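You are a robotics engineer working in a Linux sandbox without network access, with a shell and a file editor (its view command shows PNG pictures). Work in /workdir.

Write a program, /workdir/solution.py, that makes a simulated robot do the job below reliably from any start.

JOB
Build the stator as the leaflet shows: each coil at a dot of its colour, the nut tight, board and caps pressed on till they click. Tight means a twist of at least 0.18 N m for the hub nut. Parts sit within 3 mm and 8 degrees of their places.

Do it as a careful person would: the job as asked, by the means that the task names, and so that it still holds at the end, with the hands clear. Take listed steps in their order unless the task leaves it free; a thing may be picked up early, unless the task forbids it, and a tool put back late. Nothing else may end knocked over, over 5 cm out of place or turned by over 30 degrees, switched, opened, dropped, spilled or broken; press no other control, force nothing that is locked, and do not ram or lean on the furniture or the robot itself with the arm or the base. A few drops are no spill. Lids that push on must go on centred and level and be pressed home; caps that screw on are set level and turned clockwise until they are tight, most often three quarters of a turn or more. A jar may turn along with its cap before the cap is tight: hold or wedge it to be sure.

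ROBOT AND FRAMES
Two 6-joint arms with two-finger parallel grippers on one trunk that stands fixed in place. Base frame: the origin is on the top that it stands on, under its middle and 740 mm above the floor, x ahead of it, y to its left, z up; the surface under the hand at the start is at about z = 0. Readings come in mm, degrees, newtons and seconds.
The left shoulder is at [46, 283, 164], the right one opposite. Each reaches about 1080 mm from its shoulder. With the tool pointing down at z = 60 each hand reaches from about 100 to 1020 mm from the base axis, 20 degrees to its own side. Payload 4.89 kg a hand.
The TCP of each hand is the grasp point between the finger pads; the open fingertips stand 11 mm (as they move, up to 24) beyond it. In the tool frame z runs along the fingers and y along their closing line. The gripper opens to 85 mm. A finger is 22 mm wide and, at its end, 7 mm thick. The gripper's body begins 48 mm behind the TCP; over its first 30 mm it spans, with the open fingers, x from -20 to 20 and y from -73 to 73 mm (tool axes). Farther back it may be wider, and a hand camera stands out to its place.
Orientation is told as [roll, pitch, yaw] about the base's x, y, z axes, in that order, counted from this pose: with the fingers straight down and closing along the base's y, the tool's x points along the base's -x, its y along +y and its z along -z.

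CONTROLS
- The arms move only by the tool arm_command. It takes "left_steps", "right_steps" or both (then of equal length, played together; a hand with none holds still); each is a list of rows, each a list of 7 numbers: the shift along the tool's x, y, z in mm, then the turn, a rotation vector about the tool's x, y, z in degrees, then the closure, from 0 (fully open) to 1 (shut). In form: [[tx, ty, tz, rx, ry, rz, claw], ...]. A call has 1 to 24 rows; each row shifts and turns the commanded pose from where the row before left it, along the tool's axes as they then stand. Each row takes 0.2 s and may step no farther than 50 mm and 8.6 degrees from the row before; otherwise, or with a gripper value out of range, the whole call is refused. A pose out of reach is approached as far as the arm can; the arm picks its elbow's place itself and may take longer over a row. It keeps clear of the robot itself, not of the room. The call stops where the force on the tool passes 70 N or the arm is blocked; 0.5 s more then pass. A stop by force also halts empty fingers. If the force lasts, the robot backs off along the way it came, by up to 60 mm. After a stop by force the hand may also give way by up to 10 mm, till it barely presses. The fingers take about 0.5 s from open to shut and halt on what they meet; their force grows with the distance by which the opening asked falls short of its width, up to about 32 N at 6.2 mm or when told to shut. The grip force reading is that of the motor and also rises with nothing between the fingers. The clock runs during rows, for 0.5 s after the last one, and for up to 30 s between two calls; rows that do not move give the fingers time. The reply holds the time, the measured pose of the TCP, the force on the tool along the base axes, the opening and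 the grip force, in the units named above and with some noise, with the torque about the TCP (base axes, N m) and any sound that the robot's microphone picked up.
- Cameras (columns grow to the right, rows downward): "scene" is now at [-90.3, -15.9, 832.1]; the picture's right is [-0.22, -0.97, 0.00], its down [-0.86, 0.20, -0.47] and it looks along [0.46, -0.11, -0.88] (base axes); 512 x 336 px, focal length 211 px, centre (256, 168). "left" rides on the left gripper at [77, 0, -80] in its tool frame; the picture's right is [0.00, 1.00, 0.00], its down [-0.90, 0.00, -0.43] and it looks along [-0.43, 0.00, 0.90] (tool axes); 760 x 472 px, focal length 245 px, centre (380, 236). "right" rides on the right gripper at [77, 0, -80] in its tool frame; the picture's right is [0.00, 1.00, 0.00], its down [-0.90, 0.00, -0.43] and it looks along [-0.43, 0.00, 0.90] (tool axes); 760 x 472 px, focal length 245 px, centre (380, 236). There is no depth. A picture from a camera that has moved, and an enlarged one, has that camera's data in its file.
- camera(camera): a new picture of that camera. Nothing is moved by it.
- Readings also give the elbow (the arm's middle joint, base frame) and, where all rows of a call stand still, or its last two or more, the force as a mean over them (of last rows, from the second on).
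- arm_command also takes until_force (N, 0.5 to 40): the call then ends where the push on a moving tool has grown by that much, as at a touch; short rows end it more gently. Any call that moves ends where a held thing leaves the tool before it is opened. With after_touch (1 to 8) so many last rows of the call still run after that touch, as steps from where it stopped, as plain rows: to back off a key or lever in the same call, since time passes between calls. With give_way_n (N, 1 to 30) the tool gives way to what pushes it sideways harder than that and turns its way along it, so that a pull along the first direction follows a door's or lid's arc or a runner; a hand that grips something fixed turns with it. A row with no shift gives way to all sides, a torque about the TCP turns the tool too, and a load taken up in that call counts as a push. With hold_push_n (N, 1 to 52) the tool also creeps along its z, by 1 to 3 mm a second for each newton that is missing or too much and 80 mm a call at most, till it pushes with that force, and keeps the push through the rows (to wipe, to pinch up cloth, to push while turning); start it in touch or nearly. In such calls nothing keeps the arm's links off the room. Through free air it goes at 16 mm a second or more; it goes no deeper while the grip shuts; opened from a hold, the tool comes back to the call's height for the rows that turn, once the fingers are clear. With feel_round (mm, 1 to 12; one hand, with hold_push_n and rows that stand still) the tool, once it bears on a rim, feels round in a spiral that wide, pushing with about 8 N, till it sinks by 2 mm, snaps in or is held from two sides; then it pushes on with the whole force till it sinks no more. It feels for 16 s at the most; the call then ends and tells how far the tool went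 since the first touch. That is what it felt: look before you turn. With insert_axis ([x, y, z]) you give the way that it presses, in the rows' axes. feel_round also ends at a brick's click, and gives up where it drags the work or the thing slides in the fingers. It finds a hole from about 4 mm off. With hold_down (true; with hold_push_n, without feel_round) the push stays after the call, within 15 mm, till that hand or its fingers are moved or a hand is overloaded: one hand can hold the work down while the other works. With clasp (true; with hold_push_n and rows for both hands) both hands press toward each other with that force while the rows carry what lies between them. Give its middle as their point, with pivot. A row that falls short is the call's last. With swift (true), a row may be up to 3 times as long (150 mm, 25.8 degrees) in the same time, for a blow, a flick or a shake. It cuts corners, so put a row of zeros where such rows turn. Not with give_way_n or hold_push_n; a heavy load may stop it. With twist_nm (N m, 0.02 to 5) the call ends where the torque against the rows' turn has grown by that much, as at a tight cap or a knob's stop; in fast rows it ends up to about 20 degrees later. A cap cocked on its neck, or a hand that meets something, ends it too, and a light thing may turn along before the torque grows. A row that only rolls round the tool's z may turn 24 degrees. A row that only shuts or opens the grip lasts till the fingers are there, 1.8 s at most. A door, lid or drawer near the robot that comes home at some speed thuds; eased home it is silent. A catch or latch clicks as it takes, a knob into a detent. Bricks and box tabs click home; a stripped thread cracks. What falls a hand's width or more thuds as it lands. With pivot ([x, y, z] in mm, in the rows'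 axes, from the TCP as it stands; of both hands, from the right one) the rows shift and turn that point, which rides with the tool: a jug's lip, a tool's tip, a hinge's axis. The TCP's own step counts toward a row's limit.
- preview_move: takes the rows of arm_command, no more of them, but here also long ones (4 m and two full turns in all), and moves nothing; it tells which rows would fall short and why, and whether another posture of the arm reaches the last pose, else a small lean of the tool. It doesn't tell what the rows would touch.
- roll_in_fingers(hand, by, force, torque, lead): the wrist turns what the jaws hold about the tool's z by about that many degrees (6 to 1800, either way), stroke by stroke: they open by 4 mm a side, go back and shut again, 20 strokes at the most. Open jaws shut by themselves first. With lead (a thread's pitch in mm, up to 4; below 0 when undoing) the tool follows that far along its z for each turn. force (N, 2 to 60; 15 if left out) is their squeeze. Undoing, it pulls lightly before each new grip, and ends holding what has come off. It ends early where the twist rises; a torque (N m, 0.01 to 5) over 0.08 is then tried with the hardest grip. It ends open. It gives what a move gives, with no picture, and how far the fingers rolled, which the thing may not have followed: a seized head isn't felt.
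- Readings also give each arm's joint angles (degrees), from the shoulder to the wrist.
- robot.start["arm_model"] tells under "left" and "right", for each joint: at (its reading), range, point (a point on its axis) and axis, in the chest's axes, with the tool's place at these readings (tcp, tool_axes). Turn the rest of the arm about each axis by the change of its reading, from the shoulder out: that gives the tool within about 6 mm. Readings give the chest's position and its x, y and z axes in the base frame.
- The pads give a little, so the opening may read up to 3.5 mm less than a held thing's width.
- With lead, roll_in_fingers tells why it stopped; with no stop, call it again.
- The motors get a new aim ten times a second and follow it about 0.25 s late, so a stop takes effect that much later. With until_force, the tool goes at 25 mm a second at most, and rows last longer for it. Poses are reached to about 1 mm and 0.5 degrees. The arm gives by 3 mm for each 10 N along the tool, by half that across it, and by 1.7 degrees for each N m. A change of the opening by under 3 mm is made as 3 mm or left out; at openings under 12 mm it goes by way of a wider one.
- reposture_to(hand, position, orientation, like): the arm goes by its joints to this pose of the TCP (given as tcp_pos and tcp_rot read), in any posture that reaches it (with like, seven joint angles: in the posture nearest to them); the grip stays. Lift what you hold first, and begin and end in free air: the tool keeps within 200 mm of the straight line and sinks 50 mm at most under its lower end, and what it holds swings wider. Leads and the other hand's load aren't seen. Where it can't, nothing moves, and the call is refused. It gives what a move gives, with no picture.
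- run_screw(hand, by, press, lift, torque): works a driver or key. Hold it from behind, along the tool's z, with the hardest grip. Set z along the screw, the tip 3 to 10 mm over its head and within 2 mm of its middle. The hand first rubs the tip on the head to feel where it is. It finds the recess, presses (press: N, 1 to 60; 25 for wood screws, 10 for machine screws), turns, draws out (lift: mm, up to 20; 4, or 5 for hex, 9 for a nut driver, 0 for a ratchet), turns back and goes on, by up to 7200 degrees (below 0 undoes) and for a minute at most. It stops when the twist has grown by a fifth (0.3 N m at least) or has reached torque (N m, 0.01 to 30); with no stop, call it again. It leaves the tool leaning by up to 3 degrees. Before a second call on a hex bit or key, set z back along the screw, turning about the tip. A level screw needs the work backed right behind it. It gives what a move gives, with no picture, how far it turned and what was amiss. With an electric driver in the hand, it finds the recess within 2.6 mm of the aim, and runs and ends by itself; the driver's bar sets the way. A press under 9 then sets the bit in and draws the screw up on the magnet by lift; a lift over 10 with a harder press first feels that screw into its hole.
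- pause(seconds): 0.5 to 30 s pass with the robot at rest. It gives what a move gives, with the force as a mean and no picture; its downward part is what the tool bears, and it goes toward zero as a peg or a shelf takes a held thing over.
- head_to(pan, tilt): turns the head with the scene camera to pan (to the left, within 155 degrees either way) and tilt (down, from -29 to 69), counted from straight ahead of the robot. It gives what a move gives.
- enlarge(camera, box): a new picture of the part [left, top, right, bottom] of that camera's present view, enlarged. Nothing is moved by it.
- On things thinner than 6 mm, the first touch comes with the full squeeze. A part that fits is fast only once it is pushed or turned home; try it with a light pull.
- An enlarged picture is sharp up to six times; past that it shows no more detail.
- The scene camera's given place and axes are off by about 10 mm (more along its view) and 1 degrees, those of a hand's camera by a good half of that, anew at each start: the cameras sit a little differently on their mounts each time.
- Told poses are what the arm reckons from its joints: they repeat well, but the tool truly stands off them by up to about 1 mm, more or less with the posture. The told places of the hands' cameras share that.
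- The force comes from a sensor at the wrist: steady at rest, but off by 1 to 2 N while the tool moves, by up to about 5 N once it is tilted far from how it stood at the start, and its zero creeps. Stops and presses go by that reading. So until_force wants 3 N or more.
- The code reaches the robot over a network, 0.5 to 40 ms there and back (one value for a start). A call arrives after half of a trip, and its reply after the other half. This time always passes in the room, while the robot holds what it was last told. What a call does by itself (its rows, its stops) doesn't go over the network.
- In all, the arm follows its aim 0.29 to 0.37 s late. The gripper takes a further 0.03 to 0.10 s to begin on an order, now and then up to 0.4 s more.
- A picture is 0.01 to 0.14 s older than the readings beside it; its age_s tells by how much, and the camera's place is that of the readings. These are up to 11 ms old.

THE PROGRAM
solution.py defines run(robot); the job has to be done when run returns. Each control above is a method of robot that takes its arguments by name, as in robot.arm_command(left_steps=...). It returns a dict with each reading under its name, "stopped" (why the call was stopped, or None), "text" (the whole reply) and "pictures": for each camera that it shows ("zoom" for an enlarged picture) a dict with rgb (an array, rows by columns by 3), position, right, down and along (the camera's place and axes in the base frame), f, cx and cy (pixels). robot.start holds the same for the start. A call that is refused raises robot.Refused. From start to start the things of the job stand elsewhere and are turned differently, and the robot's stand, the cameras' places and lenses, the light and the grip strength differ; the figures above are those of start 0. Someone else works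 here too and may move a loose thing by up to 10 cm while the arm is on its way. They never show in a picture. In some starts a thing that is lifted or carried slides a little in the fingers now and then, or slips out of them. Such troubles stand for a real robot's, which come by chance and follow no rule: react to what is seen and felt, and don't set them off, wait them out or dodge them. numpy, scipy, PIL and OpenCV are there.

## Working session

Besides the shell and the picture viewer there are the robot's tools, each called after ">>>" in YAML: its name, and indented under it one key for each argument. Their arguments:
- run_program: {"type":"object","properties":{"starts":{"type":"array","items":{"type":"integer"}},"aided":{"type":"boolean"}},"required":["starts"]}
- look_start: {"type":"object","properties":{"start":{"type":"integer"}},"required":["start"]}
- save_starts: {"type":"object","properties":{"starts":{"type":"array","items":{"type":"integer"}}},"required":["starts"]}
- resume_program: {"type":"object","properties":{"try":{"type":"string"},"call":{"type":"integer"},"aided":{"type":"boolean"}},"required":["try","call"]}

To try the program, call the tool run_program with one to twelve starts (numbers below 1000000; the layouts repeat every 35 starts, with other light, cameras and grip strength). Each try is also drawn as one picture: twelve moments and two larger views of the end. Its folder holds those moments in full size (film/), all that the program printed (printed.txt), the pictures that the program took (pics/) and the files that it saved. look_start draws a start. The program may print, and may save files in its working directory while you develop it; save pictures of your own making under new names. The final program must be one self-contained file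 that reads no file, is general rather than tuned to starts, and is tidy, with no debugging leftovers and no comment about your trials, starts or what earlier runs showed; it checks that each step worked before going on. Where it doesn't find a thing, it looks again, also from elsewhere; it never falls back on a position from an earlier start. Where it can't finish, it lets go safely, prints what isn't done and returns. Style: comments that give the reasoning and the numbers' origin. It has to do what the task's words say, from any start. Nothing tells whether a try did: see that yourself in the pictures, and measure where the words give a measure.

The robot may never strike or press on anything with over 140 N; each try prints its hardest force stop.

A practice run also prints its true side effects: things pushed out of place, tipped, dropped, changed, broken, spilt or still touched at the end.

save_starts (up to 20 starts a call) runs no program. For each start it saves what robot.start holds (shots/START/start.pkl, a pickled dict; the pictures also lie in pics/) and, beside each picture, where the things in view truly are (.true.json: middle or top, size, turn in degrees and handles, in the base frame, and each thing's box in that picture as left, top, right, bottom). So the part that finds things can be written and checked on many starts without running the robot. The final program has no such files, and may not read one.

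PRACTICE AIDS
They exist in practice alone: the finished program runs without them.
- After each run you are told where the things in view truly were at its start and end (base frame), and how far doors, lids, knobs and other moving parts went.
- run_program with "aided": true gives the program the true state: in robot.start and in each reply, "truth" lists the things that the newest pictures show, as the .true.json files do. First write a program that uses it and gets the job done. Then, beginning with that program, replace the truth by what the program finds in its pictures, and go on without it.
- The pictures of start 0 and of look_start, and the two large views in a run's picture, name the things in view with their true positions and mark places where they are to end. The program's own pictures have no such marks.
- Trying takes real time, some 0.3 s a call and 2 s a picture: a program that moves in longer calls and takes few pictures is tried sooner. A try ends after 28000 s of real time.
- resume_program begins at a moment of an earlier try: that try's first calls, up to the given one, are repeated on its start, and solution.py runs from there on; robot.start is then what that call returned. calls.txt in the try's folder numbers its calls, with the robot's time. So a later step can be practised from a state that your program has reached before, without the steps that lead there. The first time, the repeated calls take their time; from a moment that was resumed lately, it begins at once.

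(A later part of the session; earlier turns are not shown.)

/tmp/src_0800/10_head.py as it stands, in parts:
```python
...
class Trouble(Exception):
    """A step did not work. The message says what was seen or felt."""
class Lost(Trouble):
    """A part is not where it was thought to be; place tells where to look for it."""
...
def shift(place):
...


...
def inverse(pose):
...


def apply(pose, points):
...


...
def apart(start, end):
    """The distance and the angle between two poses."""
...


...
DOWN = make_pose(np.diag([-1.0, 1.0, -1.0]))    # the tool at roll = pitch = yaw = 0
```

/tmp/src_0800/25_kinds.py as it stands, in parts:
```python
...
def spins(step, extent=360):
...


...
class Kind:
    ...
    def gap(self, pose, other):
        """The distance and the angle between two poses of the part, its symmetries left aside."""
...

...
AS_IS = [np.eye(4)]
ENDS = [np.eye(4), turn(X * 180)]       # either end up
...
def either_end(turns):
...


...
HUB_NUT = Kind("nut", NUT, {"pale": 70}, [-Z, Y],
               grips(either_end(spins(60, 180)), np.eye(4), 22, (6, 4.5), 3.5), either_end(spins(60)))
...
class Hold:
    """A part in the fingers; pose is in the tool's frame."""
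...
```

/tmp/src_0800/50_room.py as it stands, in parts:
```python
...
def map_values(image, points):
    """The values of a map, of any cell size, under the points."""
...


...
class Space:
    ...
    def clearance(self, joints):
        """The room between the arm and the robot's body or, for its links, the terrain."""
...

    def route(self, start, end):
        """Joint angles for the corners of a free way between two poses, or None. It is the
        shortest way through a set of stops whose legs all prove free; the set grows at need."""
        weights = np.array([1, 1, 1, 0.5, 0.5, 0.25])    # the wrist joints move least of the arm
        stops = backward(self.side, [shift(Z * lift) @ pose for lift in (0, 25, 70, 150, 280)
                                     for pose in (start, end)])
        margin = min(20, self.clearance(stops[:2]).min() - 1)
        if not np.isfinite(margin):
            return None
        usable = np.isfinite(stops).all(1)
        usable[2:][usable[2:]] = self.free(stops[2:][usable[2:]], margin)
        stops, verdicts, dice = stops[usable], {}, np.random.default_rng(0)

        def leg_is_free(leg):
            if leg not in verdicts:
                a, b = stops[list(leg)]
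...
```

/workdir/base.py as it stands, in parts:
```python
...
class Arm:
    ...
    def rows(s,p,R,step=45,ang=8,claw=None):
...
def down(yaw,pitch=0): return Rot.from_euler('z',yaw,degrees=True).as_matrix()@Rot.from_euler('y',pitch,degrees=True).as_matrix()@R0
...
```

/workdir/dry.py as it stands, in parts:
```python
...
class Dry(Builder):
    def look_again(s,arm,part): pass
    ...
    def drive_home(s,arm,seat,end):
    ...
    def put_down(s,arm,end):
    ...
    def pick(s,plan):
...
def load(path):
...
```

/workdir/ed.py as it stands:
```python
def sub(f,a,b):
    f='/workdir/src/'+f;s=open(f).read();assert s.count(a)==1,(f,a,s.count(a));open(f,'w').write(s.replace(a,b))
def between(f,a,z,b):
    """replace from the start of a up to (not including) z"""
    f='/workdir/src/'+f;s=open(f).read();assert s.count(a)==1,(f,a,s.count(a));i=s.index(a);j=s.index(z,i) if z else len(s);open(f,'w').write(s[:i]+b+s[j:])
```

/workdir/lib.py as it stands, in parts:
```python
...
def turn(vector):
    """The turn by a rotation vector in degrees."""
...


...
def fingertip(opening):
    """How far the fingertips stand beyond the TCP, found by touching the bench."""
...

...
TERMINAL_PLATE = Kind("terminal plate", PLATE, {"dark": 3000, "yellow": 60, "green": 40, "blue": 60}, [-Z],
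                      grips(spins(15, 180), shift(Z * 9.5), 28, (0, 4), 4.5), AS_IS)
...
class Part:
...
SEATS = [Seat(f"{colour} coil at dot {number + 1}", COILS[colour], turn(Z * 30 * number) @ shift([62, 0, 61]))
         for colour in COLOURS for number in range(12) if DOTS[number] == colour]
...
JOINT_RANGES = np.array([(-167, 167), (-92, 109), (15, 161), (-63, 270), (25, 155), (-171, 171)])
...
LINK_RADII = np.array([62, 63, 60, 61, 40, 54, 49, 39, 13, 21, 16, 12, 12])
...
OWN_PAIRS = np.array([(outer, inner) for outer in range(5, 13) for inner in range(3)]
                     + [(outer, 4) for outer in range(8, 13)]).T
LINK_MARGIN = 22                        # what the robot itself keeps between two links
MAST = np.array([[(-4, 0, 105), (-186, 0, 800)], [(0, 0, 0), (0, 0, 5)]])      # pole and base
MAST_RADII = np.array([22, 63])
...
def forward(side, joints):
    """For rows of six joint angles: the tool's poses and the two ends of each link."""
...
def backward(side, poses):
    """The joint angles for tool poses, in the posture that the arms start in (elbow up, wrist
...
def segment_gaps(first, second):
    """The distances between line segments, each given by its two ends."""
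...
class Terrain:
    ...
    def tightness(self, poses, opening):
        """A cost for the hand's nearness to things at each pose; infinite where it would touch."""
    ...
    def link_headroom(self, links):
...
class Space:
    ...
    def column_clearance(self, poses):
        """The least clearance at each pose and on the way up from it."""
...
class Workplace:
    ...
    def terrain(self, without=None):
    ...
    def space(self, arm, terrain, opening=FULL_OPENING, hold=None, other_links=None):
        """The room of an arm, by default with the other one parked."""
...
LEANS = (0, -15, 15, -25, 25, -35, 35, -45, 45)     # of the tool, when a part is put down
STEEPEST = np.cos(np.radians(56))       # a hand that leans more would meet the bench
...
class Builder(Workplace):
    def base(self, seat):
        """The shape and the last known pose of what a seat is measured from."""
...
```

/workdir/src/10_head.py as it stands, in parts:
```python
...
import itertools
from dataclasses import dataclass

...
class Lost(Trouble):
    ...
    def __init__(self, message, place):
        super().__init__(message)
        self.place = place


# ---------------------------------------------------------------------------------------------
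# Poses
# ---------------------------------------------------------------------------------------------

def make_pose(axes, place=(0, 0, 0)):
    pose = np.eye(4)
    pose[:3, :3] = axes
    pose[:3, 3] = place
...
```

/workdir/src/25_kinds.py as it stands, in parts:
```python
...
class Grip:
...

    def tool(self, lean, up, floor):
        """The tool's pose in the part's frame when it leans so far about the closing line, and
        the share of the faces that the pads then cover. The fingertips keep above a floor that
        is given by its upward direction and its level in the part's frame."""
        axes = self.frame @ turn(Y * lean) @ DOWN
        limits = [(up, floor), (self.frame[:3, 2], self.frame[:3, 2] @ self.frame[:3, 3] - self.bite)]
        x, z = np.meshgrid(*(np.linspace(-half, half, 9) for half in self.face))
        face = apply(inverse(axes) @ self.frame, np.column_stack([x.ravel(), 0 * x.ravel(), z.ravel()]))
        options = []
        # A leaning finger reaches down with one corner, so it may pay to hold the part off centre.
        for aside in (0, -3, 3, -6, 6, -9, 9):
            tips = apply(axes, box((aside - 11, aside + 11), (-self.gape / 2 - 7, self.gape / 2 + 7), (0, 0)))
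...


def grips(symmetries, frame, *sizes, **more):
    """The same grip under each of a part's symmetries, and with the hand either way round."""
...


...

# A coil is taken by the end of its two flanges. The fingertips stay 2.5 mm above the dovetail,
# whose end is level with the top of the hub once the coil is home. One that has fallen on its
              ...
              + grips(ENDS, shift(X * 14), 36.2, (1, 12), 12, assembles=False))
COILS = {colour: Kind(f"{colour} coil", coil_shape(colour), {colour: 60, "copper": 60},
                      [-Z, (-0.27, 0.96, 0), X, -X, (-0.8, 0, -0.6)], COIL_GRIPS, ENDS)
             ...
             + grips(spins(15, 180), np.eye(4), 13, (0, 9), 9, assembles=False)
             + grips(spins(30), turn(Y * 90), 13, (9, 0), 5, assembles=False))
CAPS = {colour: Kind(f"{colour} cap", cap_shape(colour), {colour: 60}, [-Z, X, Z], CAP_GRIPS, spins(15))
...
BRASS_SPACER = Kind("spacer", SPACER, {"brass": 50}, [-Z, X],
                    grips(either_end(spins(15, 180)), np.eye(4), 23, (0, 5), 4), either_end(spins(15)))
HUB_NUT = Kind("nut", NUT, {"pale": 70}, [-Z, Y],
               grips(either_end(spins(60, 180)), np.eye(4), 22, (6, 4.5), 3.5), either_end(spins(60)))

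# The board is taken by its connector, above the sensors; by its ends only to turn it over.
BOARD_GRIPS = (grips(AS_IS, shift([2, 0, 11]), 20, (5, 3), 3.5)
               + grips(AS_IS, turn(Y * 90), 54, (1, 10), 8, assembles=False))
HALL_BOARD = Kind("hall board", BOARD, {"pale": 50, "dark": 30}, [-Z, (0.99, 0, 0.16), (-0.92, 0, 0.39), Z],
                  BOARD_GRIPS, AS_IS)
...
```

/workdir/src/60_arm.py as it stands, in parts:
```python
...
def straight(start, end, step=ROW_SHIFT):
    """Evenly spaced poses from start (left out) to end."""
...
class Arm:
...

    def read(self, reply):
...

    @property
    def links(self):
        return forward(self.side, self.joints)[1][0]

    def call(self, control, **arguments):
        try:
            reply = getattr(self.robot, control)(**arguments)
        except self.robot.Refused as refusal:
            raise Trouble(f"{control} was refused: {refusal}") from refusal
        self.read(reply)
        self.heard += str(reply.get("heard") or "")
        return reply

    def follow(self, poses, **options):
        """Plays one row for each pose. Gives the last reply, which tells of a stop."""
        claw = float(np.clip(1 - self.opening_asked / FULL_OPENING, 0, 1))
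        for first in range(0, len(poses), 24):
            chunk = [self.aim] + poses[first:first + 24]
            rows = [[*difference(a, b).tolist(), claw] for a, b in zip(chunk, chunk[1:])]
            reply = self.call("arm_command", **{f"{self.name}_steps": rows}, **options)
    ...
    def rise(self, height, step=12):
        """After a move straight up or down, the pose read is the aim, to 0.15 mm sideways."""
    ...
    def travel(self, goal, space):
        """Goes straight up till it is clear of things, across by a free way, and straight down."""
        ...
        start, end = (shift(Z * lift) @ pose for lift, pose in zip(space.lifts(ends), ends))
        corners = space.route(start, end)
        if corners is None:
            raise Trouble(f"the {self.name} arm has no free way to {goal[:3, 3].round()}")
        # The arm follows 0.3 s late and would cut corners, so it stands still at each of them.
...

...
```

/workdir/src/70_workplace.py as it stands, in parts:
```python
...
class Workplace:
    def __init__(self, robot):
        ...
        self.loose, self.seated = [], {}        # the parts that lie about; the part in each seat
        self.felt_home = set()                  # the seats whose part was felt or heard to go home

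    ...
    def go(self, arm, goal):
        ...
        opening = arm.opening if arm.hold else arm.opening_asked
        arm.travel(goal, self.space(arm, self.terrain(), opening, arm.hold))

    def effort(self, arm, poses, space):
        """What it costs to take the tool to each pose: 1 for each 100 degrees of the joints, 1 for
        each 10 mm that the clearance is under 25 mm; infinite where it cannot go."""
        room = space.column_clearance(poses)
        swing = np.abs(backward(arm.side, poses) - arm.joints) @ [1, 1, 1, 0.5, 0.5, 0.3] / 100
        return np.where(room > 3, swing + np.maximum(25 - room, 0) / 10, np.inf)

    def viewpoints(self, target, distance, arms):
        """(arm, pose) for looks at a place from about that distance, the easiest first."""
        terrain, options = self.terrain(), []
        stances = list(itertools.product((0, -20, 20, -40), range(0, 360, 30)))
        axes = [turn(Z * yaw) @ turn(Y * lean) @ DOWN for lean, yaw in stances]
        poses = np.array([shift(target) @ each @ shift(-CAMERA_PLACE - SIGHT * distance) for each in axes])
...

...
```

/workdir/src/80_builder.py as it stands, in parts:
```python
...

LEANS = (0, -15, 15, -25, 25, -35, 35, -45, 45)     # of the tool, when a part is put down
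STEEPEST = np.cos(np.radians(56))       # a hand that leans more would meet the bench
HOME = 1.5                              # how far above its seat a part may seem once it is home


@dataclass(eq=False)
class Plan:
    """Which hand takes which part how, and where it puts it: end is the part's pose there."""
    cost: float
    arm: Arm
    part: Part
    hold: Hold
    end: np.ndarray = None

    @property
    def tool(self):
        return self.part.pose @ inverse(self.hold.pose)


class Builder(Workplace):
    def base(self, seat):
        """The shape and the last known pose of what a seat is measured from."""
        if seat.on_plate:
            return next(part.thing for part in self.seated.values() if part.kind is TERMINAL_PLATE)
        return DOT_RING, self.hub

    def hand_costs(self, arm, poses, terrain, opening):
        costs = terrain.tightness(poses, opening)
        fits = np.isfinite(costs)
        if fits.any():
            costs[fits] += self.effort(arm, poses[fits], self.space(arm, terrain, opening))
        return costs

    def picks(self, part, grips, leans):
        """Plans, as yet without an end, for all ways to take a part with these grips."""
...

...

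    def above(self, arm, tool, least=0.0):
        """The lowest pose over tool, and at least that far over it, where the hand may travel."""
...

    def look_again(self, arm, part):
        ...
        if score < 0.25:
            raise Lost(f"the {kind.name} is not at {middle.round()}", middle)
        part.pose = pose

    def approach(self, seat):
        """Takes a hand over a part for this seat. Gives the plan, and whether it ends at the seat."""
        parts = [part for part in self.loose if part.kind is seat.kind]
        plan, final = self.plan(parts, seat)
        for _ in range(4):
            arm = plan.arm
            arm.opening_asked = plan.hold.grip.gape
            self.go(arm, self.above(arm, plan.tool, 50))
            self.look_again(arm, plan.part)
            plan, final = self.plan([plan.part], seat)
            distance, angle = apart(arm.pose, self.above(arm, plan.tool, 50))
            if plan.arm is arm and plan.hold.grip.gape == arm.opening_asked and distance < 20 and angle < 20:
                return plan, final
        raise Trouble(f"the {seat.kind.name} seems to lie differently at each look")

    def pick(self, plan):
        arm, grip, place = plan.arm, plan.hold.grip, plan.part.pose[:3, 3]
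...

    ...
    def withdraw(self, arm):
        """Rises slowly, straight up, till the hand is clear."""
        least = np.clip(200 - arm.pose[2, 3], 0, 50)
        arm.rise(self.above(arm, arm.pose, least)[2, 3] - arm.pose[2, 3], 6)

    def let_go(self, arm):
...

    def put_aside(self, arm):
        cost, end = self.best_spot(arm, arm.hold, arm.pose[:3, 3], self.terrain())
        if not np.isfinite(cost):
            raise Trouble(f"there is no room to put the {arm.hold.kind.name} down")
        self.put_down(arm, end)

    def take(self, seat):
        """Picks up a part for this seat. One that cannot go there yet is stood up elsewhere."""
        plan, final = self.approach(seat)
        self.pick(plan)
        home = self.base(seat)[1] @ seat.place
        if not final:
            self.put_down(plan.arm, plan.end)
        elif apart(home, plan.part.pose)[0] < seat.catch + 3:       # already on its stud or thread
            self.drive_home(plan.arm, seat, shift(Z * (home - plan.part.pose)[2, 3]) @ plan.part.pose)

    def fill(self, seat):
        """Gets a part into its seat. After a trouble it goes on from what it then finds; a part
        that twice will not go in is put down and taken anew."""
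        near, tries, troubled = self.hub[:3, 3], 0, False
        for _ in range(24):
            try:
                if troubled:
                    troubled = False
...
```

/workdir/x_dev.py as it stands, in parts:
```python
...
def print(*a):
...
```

```bash
cd /workdir; cat > why.py <<'E'
from dry import *
def parts_of(b,name): return [p for p in b.loose if p.kind.name==name]
def why(b,part,leans=LEANS):
    print(part.kind.name,part.pose[:3,3].round(),'z axis',part.pose[:3,2].round(2),'x',part.pose[:3,0].round(2))
    up=part.pose[2,:3];floor=(part.kind.shape.corners@up).min()+1.8;T=b.terrain(without=part);rows=[]
    for gi,grip in enumerate(part.kind.grips):
        for lean in leans:
            axes=part.pose@grip.frame@turn(Y*lean)
            if abs(axes[2,1])<.3 and axes[2,2]>STEEPEST:
                tool,cover=grip.tool(lean,up,floor);P=(part.pose@tool)[None];t=T.tightness(P,grip.gape)[0];o=[]
                for arm in b.arms:
                    sp=b.space(arm,T,grip.gape);q=backward(arm.side,P)
                    if not np.isfinite(q).all(): o.append('noik');continue
                    L=forward(arm.side,q)[1];outer,inner=OWN_PAIRS
                    own=segment_gaps(L[:,outer],L[:,inner])-LINK_RADII[outer]-LINK_RADII[inner]-LINK_MARGIN
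                    fixed=np.concatenate([MAST,sp.other_links]);rad=np.r_[MAST_RADII,LINK_RADII+LINK_MARGIN]
                    rest=(segment_gaps(L[:,1:,None],fixed)-LINK_RADII[1:,None]-rad)[0];k=np.unravel_index(rest.argmin(),rest.shape)
                    j=own.argmin();bad=np.flatnonzero((q[0]<JOINT_RANGES[:,0])|(q[0]>JOINT_RANGES[:,1]))
                    o.append(f'col {sp.column_clearance(P)[0]:.0f} own {own.min():.0f}({outer[j]},{inner[j]}) rest {rest.min():.0f}({k[0]+1},{k[1]-2}) ter {T.link_headroom(L)[0]+10:.0f} bad {bad}')
                rows.append(f' g{gi} up{grip.frame[2,2]:.0f} lean {lean} tilt {np.degrees(np.arccos(axes[2,2])):.0f} cover {cover:.2f} tight {t} | '+' | '.join(o))
    print('\n'.join(rows[:int(sys.argv[3]) if len(sys.argv)>3 else 20]))
if __name__=='__main__':
    b=load(f'runs/{sys.argv[1]}/states/0.pkl')
    for s in SEATS[:13]: b.seated[s]=Part(s.kind,b.base(s)[1]@s.place)
    p=parts_of(b,sys.argv[2])[0];b.loose=[q for q in b.loose if 'coil' not in q.kind.name and q.kind is not TERMINAL_PLATE]
    why(b,p,(0,-25,25,-45,45))
E
python why.py 024_start1 'hall board' 12; python why.py 024_start1 'blue cap' 14;python why.py 025_start43 'green cap' 14
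```

```text
hall board [ -52. -376.   -0.] z axis [-0. -0.  1.] x [0.65 0.76 0.  ]
 g0 up1 lean 0 tilt 0 cover 1.00 tight 0.0 | col -36 own 94(9,4) rest -36(12,0) ter 114 bad [] | noik
 g0 up1 lean -25 tilt 25 cover 0.67 tight 0.0 | col -inf own 70(9,4) rest -56(3,-2) ter 49 bad [] | col -inf own -61(5,0) rest 285(11,-1) ter 92 bad [2]
 g0 up1 lean 25 tilt 25 cover 0.67 tight 0.0 | col -47 own 122(9,4) rest -47(10,0) ter 95 bad [] | noik
 g0 up1 lean -45 tilt 45 cover 0.55 tight 0.0 | noik | col -inf own -15(12,0) rest 289(11,-1) ter 114 bad [0]
 g0 up1 lean 45 tilt 45 cover 0.55 tight 0.0 | col -49 own 143(9,4) rest -49(12,0) ter -4 bad [] | col -inf own -85(8,1) rest 181(6,-2) ter 70 bad [2]
 g1 up1 lean 0 tilt 0 cover 1.00 tight 0.0 | col -36 own 87(8,4) rest -36(11,0) ter 114 bad [] | noik
 g1 up1 lean -25 tilt 25 cover 0.67 tight 0.0 | col -47 own 120(8,4) rest -47(10,0) ter 95 bad [] | noik
 g1 up1 lean 25 tilt 25 cover 0.67 tight 0.0 | col -inf own 59(8,4) rest -56(3,-2) ter 49 bad [] | col -inf own -61(5,0) rest 285(12,-1) ter 92 bad [2]
 g1 up1 lean -45 tilt 45 cover 0.55 tight 0.0 | col -49 own 145(8,4) rest -49(11,0) ter -4 bad [] | col -inf own -83(9,1) rest 181(6,-2) ter 70 bad [2 5]
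 g1 up1 lean 45 tilt 45 cover 0.55 tight 0.0 | noik | col -inf own -15(11,0) rest 289(12,-1) ter 114 bad [0]
 g2 up0 lean -45 tilt 45 cover 0.00 tight 0.0 | col -47 own 144(9,4) rest -47(12,0) ter -12 bad [] | col -inf own -82(8,1) rest 174(6,-2) ter 61 bad [2]
 g3 up0 lean 45 tilt 45 cover 0.00 tight 0.0 | col -47 own 145(8,4) rest -47(11,0) ter -12 bad [] | col -inf own -70(9,1) rest 174(6,-2) ter 61 bad [2 5]
blue cap [ 7. 91.  6.] z axis [0.99 0.15 0.  ] x [ 0.  0. -1.]
 g0 up1 lean -45 tilt 45 cover 0.00 tight 4.0 | col -9 own 75(6,2) rest -9(12,-1) ter 103 bad [] | col -9 own 169(9,4) rest -9(12,-1) ter 99 bad []
 g1 up1 lean 45 tilt 45 cover 0.00 tight 4.0 | col -9 own 75(6,2) rest -9(11,-1) ter 103 bad [] | col -9 own 168(9,4) rest -9(11,-1) ter 99 bad []
 g2 up1 lean -45 tilt 47 cover 0.00 tight 4.0 | col -10 own 117(11,1) rest -10(12,-1) ter 66 bad [] | col -10 own 175(8,4) rest -10(12,-1) ter 61 bad []
 g3 up1 lean 45 tilt 47 cover 0.00 tight 4.0 | col -10 own 117(12,1) rest -10(11,-1) ter 66 bad [] | col -10 own 169(9,4) rest -10(11,-1) ter 61 bad []
 g22 up1 lean 45 tilt 47 cover 0.00 tight 4.0 | col 6 own 31(6,2) rest 6(11,-1) ter 103 bad [] | col 6 own 165(8,4) rest 6(11,-1) ter 88 bad []
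 g23 up1 lean -45 tilt 47 cover 0.00 tight 1.0 | col 6 own 31(6,2) rest 6(12,-1) ter 103 bad [] | col 6 own 159(9,4) rest 6(12,-1) ter 88 bad []
 g24 up1 lean -45 tilt 45 cover 0.43 tight inf | col -15 own 72(6,2) rest -15(12,-1) ter 103 bad [] | col -15 own 169(9,4) rest -15(12,-1) ter 88 bad []
 g25 up1 lean 45 tilt 45 cover 0.43 tight inf | col -15 own 72(6,2) rest -15(11,-1) ter 103 bad [] | col -15 own 169(9,4) rest -15(11,-1) ter 88 bad []
 g26 up1 lean -45 tilt 47 cover 0.00 tight inf | col -14 own 117(11,1) rest -14(12,-1) ter 66 bad [] | col -14 own 175(8,4) rest -14(12,-1) ter 61 bad []
 g27 up1 lean 45 tilt 47 cover 0.00 tight inf | col -14 own 117(12,1) rest -14(11,-1) ter 66 bad [] | col -14 own 170(9,4) rest -14(11,-1) ter 61 bad []
 g46 up1 lean 45 tilt 47 cover 0.00 tight 1.0 | col 3 own 29(6,2) rest 3(11,-1) ter 103 bad [] | col 3 own 165(8,4) rest 3(11,-1) ter 99 bad []
 g47 up1 lean -45 tilt 47 cover 0.00 tight 1.0 | col 3 own 29(6,2) rest 3(12,-1) ter 103 bad [] | col 3 own 159(9,4) rest 3(12,-1) ter 99 bad []
 g60 up0 lean 0 tilt 0 cover 1.00 tight inf | col -24 own 69(6,2) rest -24(11,-1) ter 114 bad [] | col -33 own 114(8,4) rest -33(6,-2) ter 99 bad []
 g60 up0 lean -25 tilt 25 cover 0.64 tight inf | col -21 own 57(6,2) rest -21(11,-1) ter 114 bad [] | col -21 own 153(8,4) rest -21(11,-1) ter 99 bad []
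green cap [ 430. -192.    7.] z axis [ 0.98 -0.22  0.  ] x [ 0. -0. -1.]
 g0 up1 lean -45 tilt 45 cover 0.00 tight inf | col -51 own 149(8,4) rest 162(2,-2) ter -51 bad [] | col -60 own 136(8,4) rest 192(1,-1) ter -60 bad []
 g1 up1 lean 45 tilt 45 cover 0.00 tight inf | col -51 own 143(9,4) rest 162(2,-2) ter -51 bad [] | col -60 own 132(9,4) rest 192(1,-1) ter -60 bad []
 g2 up1 lean -45 tilt 47 cover 0.00 tight 1.0 | noik | col -52 own 138(8,4) rest 194(1,-1) ter -52 bad []
 g3 up1 lean 45 tilt 47 cover 0.00 tight inf | noik | col -inf own 134(9,4) rest 194(1,-1) ter -52 bad [5]
 g22 up1 lean 45 tilt 47 cover 0.00 tight inf | col -inf own 147(9,4) rest 174(2,-2) ter -88 bad [5] | col -89 own 129(9,4) rest 192(1,-1) ter -89 bad []
 g23 up1 lean -45 tilt 47 cover 0.00 tight 4.0 | col -88 own 152(8,4) rest 174(2,-2) ter -88 bad [] | col -89 own 133(10,4) rest 192(1,-1) ter -89 bad []
 g24 up1 lean -45 tilt 45 cover 0.43 tight inf | col -42 own 149(8,4) rest 162(2,-2) ter -42 bad [] | col -42 own 137(8,4) rest 192(1,-1) ter -42 bad []
 g25 up1 lean 45 tilt 45 cover 0.43 tight inf | col -42 own 144(9,4) rest 162(2,-2) ter -42 bad [] | col -42 own 132(9,4) rest 192(1,-1) ter -42 bad []
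 g26 up1 lean -45 tilt 47 cover 0.00 tight 4.0 | noik | col -43 own 138(8,4) rest 194(1,-1) ter -43 bad []
 g27 up1 lean 45 tilt 47 cover 0.00 tight inf | noik | col -inf own 134(9,4) rest 194(1,-1) ter -43 bad [5]
 g46 up1 lean 45 tilt 47 cover 0.00 tight inf | col -inf own 147(9,4) rest 174(2,-2) ter -79 bad [5] | col -80 own 130(9,4) rest 192(1,-1) ter -80 bad []
 g47 up1 lean -45 tilt 47 cover 0.00 tight inf | col -79 own 152(8,4) rest 174(2,-2) ter -79 bad [] | col -80 own 133(10,4) rest 192(1,-1) ter -80 bad []
 g60 up0 lean 0 tilt 0 cover 1.00 tight inf | col 112 own 121(10,4) rest 161(2,-2) ter 112 bad [] | col 114 own 122(9,4) rest 193(1,-1) ter 114 bad []
 g60 up0 lean -25 tilt 25 cover 0.64 tight inf | col 114 own 140(9,4) rest 164(2,-2) ter 114 bad [] | col 114 own 130(9,4) rest 192(1,-1) ter 114 bad []
```

```bash
cd /workdir; python - <<'E'
from ed import *
f='25_kinds.py'
between(f,'    def tool(self, lean, up, floor):','def grips(','''    @property
    def rights(self):
        """Whether the part stands upright once it is put down."""
        return abs(self.frame[2, 2]) > 0.9

    def tool(self, lean, aside, up, floor):
        """The tool's pose in the part's frame when it leans so far about the closing line and
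        takes the part so far off centre, and the share of the faces that the pads then cover. The
        fingertips keep above a floor, given by its upward direction and level in the part's frame."""
        axes = self.frame @ turn(Y * lean) @ DOWN
        limits = [(up, floor), (self.frame[:3, 2], self.frame[:3, 2] @ self.frame[:3, 3] - self.bite)]
        tips = apply(axes, SQUARE * [11, self.gape / 2 + 7, 0] + aside * X)
        depth = min(((tips @ way).min() - level) / -(axes[:3, 2] @ way) for way, level in limits)
        face = apply(inverse(axes) @ self.frame, FACE * [self.face[0], 0, self.face[1]])
        cover = np.mean((np.abs(face[:, 0] - aside) < 11) & (face[:, 2] < depth))
        return axes @ shift([aside, 0, depth - fingertip(self.width)]), cover


''')
sub(f,'''@dataclass(eq=False)
class Grip:''','''SQUARE = np.array(list(itertools.product((-1, 1), (-1, 1), [0])))
FACE = np.array(list(itertools.product(np.linspace(-1, 1, 9), [0], np.linspace(-1, 1, 9))))


@dataclass(eq=False)
class Grip:''')
between(f,'# A coil is taken by the end','COILS = {','''def by_the_ends(length, face, bite):
    """Grips along the axis of a round part that lies on its side."""
    return grips(spins(90), turn(X * 90), length, (face, face), bite, assembles=False)


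# A coil is taken by the end of its two flanges. The fingertips stay 2.5 mm above the dovetail,
# whose end is level with the top of the hub once the coil is home. One that has fallen over is
# taken by the edges of the shoe, by its two ends, or between shoe and dovetail.
COIL_GRIPS = (grips(ENDS, shift([2.05, 0, 19]) @ turn(Z * 90), 22.1, (11, 4.5), 4.5)
              + grips(ENDS, shift(X * 14), 36.2, (1, 12), 12, assembles=False)
              + grips([shift(X * 2) @ turn(Z * angle) for angle in (15.7, 164.3, 90, -90)], turn(X * 90),
                      47.8, (10, 10), 10, assembles=False)
              + grips(ENDS, turn(X * 90) @ turn(Z * 90), 35.6, (10, 5), 5, assembles=False))
''')
sub(f,'''             + grips(spins(30), turn(Y * 90), 13, (9, 0), 5, assembles=False))''','''             + grips(spins(30), turn(Y * 90), 13, (9, 0), 5, assembles=False) + by_the_ends(21, 4, 5))''')
sub(f,'''23, (0, 5), 4), either_end(spins(15)))''','''23, (0, 5), 4) + by_the_ends(12, 9, 9),
                    either_end(spins(15)))''')
sub(f,'''22, (6, 4.5), 3.5), either_end(spins(60)))''','''22, (6, 4.5), 3.5) + by_the_ends(11, 9, 9),
               either_end(spins(60)))''')
sub(f,'''BOARD_GRIPS = (grips(AS_IS, shift([2, 0, 11]), 20, (5, 3), 3.5)
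''','''BOARD_GRIPS = (grips(AS_IS, shift([2, 0, 11]), 20, (5, 3), 3.5)
               + grips(AS_IS, shift([2, 0, 11]) @ turn(Z * 90), 12, (9, 3), 3, assembles=False)
''')

f='50_room.py'
sub(f,'''        margin = min(20, self.clearance(stops[:2]).min() - 1)
''','''        margin = min(margin, self.clearance(stops[:2]).min() - 1)
''')
sub(f,'def route(self, start, end):','def route(self, start, end, margin):')
f='60_arm.py'
sub(f,'''        corners = space.route(start, end)
        if corners is None:
            raise''','''        for margin in (20, 3):
            corners = space.route(start, end, margin)
            if corners is not None:
                break
        else:
            raise''')

f='70_workplace.py'
sub(f,'''        self.felt_home = set()''','''        self.setbacks = []                      # (arm, pose) where a hand had a trouble
        self.felt_home = set()''')
sub(f,'''        arm.travel(goal, self.space(arm, self.terrain(), opening, arm.hold))
''','''        try:
            arm.travel(goal, self.space(arm, self.terrain(), opening, arm.hold))
        except Trouble as trouble:
            if not isinstance(trouble, Lost):
                self.setbacks.append((arm, goal))
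            raise
''')
between(f,'    def effort(self','    def viewpoints','''    def effort(self, arm, poses, space):
        """What it costs to take the tool to each pose: 1 for each 100 degrees of the joints, 1 for
        each 10 mm that the clearance is under 25 mm, 6 for each setback at about that pose;
        infinite where it cannot go."""
        room = space.column_clearance(poses)
        costs = np.abs(backward(arm.side, poses) - arm.joints) @ [1, 1, 1, 0.5, 0.5, 0.3] / 100
        for pose in (pose for other, pose in self.setbacks if other is arm):
            gaps = poses - pose
            costs += 6 * ((np.hypot(*gaps[:, :2, 3].T) < 30) & (np.abs(gaps[:, :3, :3]).max((1, 2)) < 0.4))
        return np.where(room > 3, costs + np.maximum(25 - room, 0) / 10, np.inf)

''')

f='80_builder.py'
between(f,'LEANS = (0','class Builder','''LEANS = (0, -15, 15, -25, 25, -35, 35, -45, 45)     # of the tool, when a part is put down
ASIDES = (0, -4, 4, -8, 8)              # off the pads' middle, to keep a finger's corner clear
STEEPEST = np.cos(np.radians(56))       # a hand that leans more would meet the bench
HOME = 1.5                              # how far above its seat a part may seem once it is home


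@dataclass(eq=False)
class Plan:
    """Which hand takes which part how, and in what pose it then puts it on the bench; with no
    such end it takes the part to its seat."""
    cost: float
    arm: Arm
    part: Part
    hold: Hold
    end: np.ndarray = None

    @property
    def tool(self):
        return self.part.pose @ inverse(self.hold.pose)


def cheapest(plans, count, alike):
    """The cheapest feasible plans, no two of them alike."""
    chosen = []
    for plan in sorted(plans, key=lambda plan: plan.cost):
        if len(chosen) < count and np.isfinite(plan.cost) and not any(alike(plan, other) for other in chosen):
            chosen.append(plan)
    return chosen


''')
between(f,'    def picks(self','    def above(self','''    def picks(self, part, grips, terrain, leans=(0,), asides=(0,)):
        """Plans, as yet without an end, for the best ways to take a part with these grips."""
        up = part.pose[2, :3]
        floor = (part.kind.shape.corners @ up).min() + 1.8
        holds, flaws = [], []
        for grip, lean in itertools.product(grips, leans):
            axes = part.pose @ grip.frame @ turn(Y * lean)
            for aside in asides if abs(axes[2, 1]) < 0.5 and axes[2, 2] > STEEPEST else ():
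                tool, cover = grip.tool(lean, aside, up, floor)
                if cover > 0.3:
                    holds.append(Hold(part.kind, grip, inverse(tool)))
                    flaws.append(2 * (1 - cover) + 8 * abs(axes[2, 1]) + abs(aside) / 16)
        plans = []
        for arm, gape in itertools.product(self.arms, {hold.grip.gape for hold in holds}):
            chosen = [number for number, hold in enumerate(holds) if hold.grip.gape == gape]
            tools = np.array([part.pose @ inverse(holds[number].pose) for number in chosen])
            plans += [Plan(cost + flaws[number], arm, part, holds[number])
                      for number, cost in zip(chosen, self.hand_costs(arm, tools, terrain, gape))]
        return cheapest(plans, 12, lambda a, b: a.arm is b.arm and a.hold.grip.gape == b.hold.grip.gape
                        and np.abs(a.tool - b.tool)[:3, :3].max() < 0.12)

    def end_costs(self, arm, hold, ends, terrain):
        """What it costs to put a held part in each of these poses."""
        tools = ends @ inverse(hold.pose)
        costs = np.where(-tools[:, 2, 2] > STEEPEST, 0, np.inf)
        fits = np.isfinite(costs)
        if fits.any():
            costs[fits] += self.hand_costs(arm, tools[fits], terrain, hold.grip.release)
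        return costs

    def best_seating(self, arm, hold, seat, terrain):
        """The least cost of putting a held part in its seat, and the part's pose there."""
        ends = self.base(seat)[1] @ seat.place @ np.array(seat.kind.likenesses)
        costs = self.end_costs(arm, hold, ends, terrain)
        if seat.kind is HUB_NUT:        # the wrist needs room for its strokes
            costs += np.nan_to_num(np.abs(backward(arm.side, ends @ inverse(hold.pose))[:, 5])) / 30
        return costs.min(), ends[costs.argmin()]

    def open_spots(self, near, terrain):
        """Free spots of the bench where a hand can work at ease: the nearest, and a few farther off."""
        spots = self.spots[map_values(terrain.widest, self.spots) == 0]
        spots = spots[np.argsort(np.linalg.norm(spots - near, axis=1))]
        spots = np.vstack([spots[:12], spots[12:150:6]])
        tools = np.array([shift(spot + 30 * Z) @ spin @ DOWN for spot in spots for spin in spins(90)])
        rooms = [self.space(arm, terrain).column_clearance(tools.reshape(-1, 4, 4)) for arm in self.arms]
        return spots[(np.max(rooms, axis=0).reshape(-1, 4) > 25).sum(1) >= 3][:20]

    def relays(self, pick, spots, terrain):
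        """The plan completed in each of twelve headings, by the best spot to put the part on."""
        if len(spots) == 0:
            return []
        standing = pick.hold.kind.standing(inverse(pick.hold.grip.frame))
        ends = np.array([[shift(spot) @ spin @ standing for spot in spots] for spin in spins(30)])
        costs = (self.end_costs(pick.arm, pick.hold, ends.reshape(-1, 4, 4), terrain).reshape(12, -1)
                 + np.linalg.norm(spots - pick.part.pose[:3, 3], axis=1) / 150)
        return [replace(pick, cost=pick.cost + row.min(), end=poses[row.argmin()])
                for row, poses in zip(costs, ends)]

    def first_step(self, part, seat, stops, terrain):
        """The first step of a way to the seat with so many stops on the bench, or None. At its
        last stop the part is stood upright; the stops before move or turn it till that is possible."""
        kind = part.kind
        if stops == 0:
            grips = [grip for grip in kind.grips if grip.assembles and (part.pose @ grip.frame)[2, 2] > 0.95]
            plans = self.picks(part, grips, terrain)
            for plan in plans:
                plan.cost += self.best_seating(plan.arm, plan.hold, seat, terrain)[0]
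            return next(iter(cheapest(plans, 1, None)), None)
        grips = [grip for grip in kind.grips if grip.rights == (stops == 1)]
        picks = self.picks(part, grips, terrain, LEANS, ASIDES)
        spots = self.open_spots(part.pose[:3, 3], terrain) if picks else []
        plans = cheapest([plan for pick in picks for plan in self.relays(pick, spots, terrain)], 8,
                         lambda a, b: np.less(kind.gap(a.end, b.end), (100, 40)).all())
        return next((plan for plan in plans
                     if self.first_step(Part(kind, plan.end), seat, stops - 1, terrain)), None)

    def plan(self, parts, seat):
        """The first step of the shortest and easiest way to take one of these parts to the seat."""
        for stops in range(4):
            plans = [self.first_step(part, seat, stops, self.terrain(without=part)) for part in parts]
            if any(plans):
                return min(filter(None, plans), key=lambda plan: plan.cost)
        raise Doubt(f"no hand can take the {seat.kind.name} to its seat", parts[0])

''')
between(f,'    def approach(self','    def pick(self','''    def approach(self, seat):
        """Takes a hand over a part for this seat, and gives the plan for it."""
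        plan = self.plan([part for part in self.loose if part.kind is seat.kind], seat)
        for _ in range(5):
            arm = plan.arm
            arm.opening_asked = plan.hold.grip.gape
            self.go(arm, self.above(arm, plan.tool, 50))
            self.look_again(arm, plan.part)
            plan = self.plan([plan.part], seat)
            distance, angle = apart(arm.pose, self.above(arm, plan.tool, 50))
            if plan.arm is arm and plan.hold.grip.gape == arm.opening_asked and distance < 20 and angle < 20:
                return plan
        raise Doubt(f"the {seat.kind.name} seems to lie differently at each look", plan.part)

''')
sub(f,'''            raise Lost(f"the {kind.name} is not at {middle.round()}", middle)''','''            raise Doubt(f"the {kind.name} is not at {middle.round()}", part)''')
between(f,'    def put_aside(self','    def fill(self','''    def put_aside(self, arm):
        terrain = self.terrain()
        held = Plan(0, arm, Part(arm.hold.kind, arm.pose @ arm.hold.pose), arm.hold)
        plans = cheapest(self.relays(held, self.open_spots(arm.pose[:3, 3], terrain), terrain), 1, None)
        if not plans:
            raise Trouble(f"there is no room to put the {arm.hold.kind.name} down")
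        self.put_down(arm, plans[0].end)

    def take(self, seat):
        """Picks up a part for this seat. One that cannot go there yet is put down elsewhere."""
        plan = self.approach(seat)
        try:
            self.pick(plan)
        except Trouble:
            self.setbacks.append((plan.arm, plan.tool))
            raise
        home = self.base(seat)[1] @ seat.place
        if plan.end is not None:
            self.put_down(plan.arm, plan.end)
        elif apart(home, plan.part.pose)[0] < seat.catch + 3:       # already on its stud or thread
            self.drive_home(plan.arm, seat, shift(Z * (home - plan.part.pose)[2, 3]) @ plan.part.pose)

''')
sub(f,'''        least = np.clip(200 - arm.pose[2, 3], 0, 50)
        arm.rise(self.above(arm, arm.pose, least)[2, 3] - arm.pose[2, 3], 6)
''','''        top = self.above(arm, arm.pose, np.clip(200 - arm.pose[2, 3], 0, 50))
        way = np.array(straight(arm.pose, top, 5))
        reached = np.isfinite(self.space(arm, self.terrain()).clearance(backward(arm.side, way)))
        arm.rise(np.cumprod(reached).mean() * (top - arm.pose)[2, 3], 6)
''')
f='10_head.py'
sub(f,'from dataclasses import dataclass','from dataclasses import dataclass, replace')
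sub(f,'''        self.place = place
''','''        self.place = place


class Doubt(Lost):
    """What was taken for a part may be none, or may lie otherwise."""

    def __init__(self, message, part):
        super().__init__(message, part.pose[:3, 3])
        self.part = part
''')
E
./build.sh; export OMP_NUM_THREADS=1 OPENBLAS_NUM_THREADS=1; timeout 570 python dry.py '024*' '025*' 2>&1 | tail -30
```

```text
start1 13s {'rows': 1947, 'relay nut': 1, 'relay cap': 5} FAIL ['hall board'] {'no hand can take the hall board to its seat': 1, 'the hall board was not found': 1}
start2 9s {'rows': 1799, 'relay cap': 3} FAIL ['yellow coil at dot 8', 'blue coil at dot 12'] {'the yellow coil was not found': 1, 'the blue coil was not found': 1}
start3 10s {'rows': 1960, 'relay coil': 1, 'relay cap': 4} FAIL [] {}
start4 6s {'rows': 1767, 'relay cap': 3} FAIL [] {}
start40 9s {'rows': 1810, 'relay cap': 4} FAIL [] {}
start41 9s {'rows': 1865, 'relay cap': 5} FAIL [] {}
start42 6s {'rows': 1821, 'relay cap': 3} FAIL [] {}
start43 11s {'rows': 2124, 'relay coil': 3, 'relay cap': 5} FAIL [] {}
start44 10s {'rows': 1781, 'relay cap': 5} FAIL [] {}
start45 10s {'rows': 1881, 'relay cap': 4} FAIL [] {}
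start46 11s {'rows': 2338, 'relay coil': 3, 'relay cap': 4} FAIL [] {}
start47 10s {'rows': 1937, 'relay cap': 5} FAIL [] {}
start48 5s {'rows': 1666, 'relay cap': 1} FAIL [] {}
start49 11s {'rows': 2093, 'relay board': 1, 'relay cap': 4} FAIL [] {}
start50 11s {'rows': 2099, 'relay coil': 1, 'relay cap': 5} FAIL ['blue coil at dot 12'] {'the blue coil was not found': 1}
start51 6s {'rows': 1752, 'relay coil': 1, 'relay cap': 2} FAIL [] {}
```

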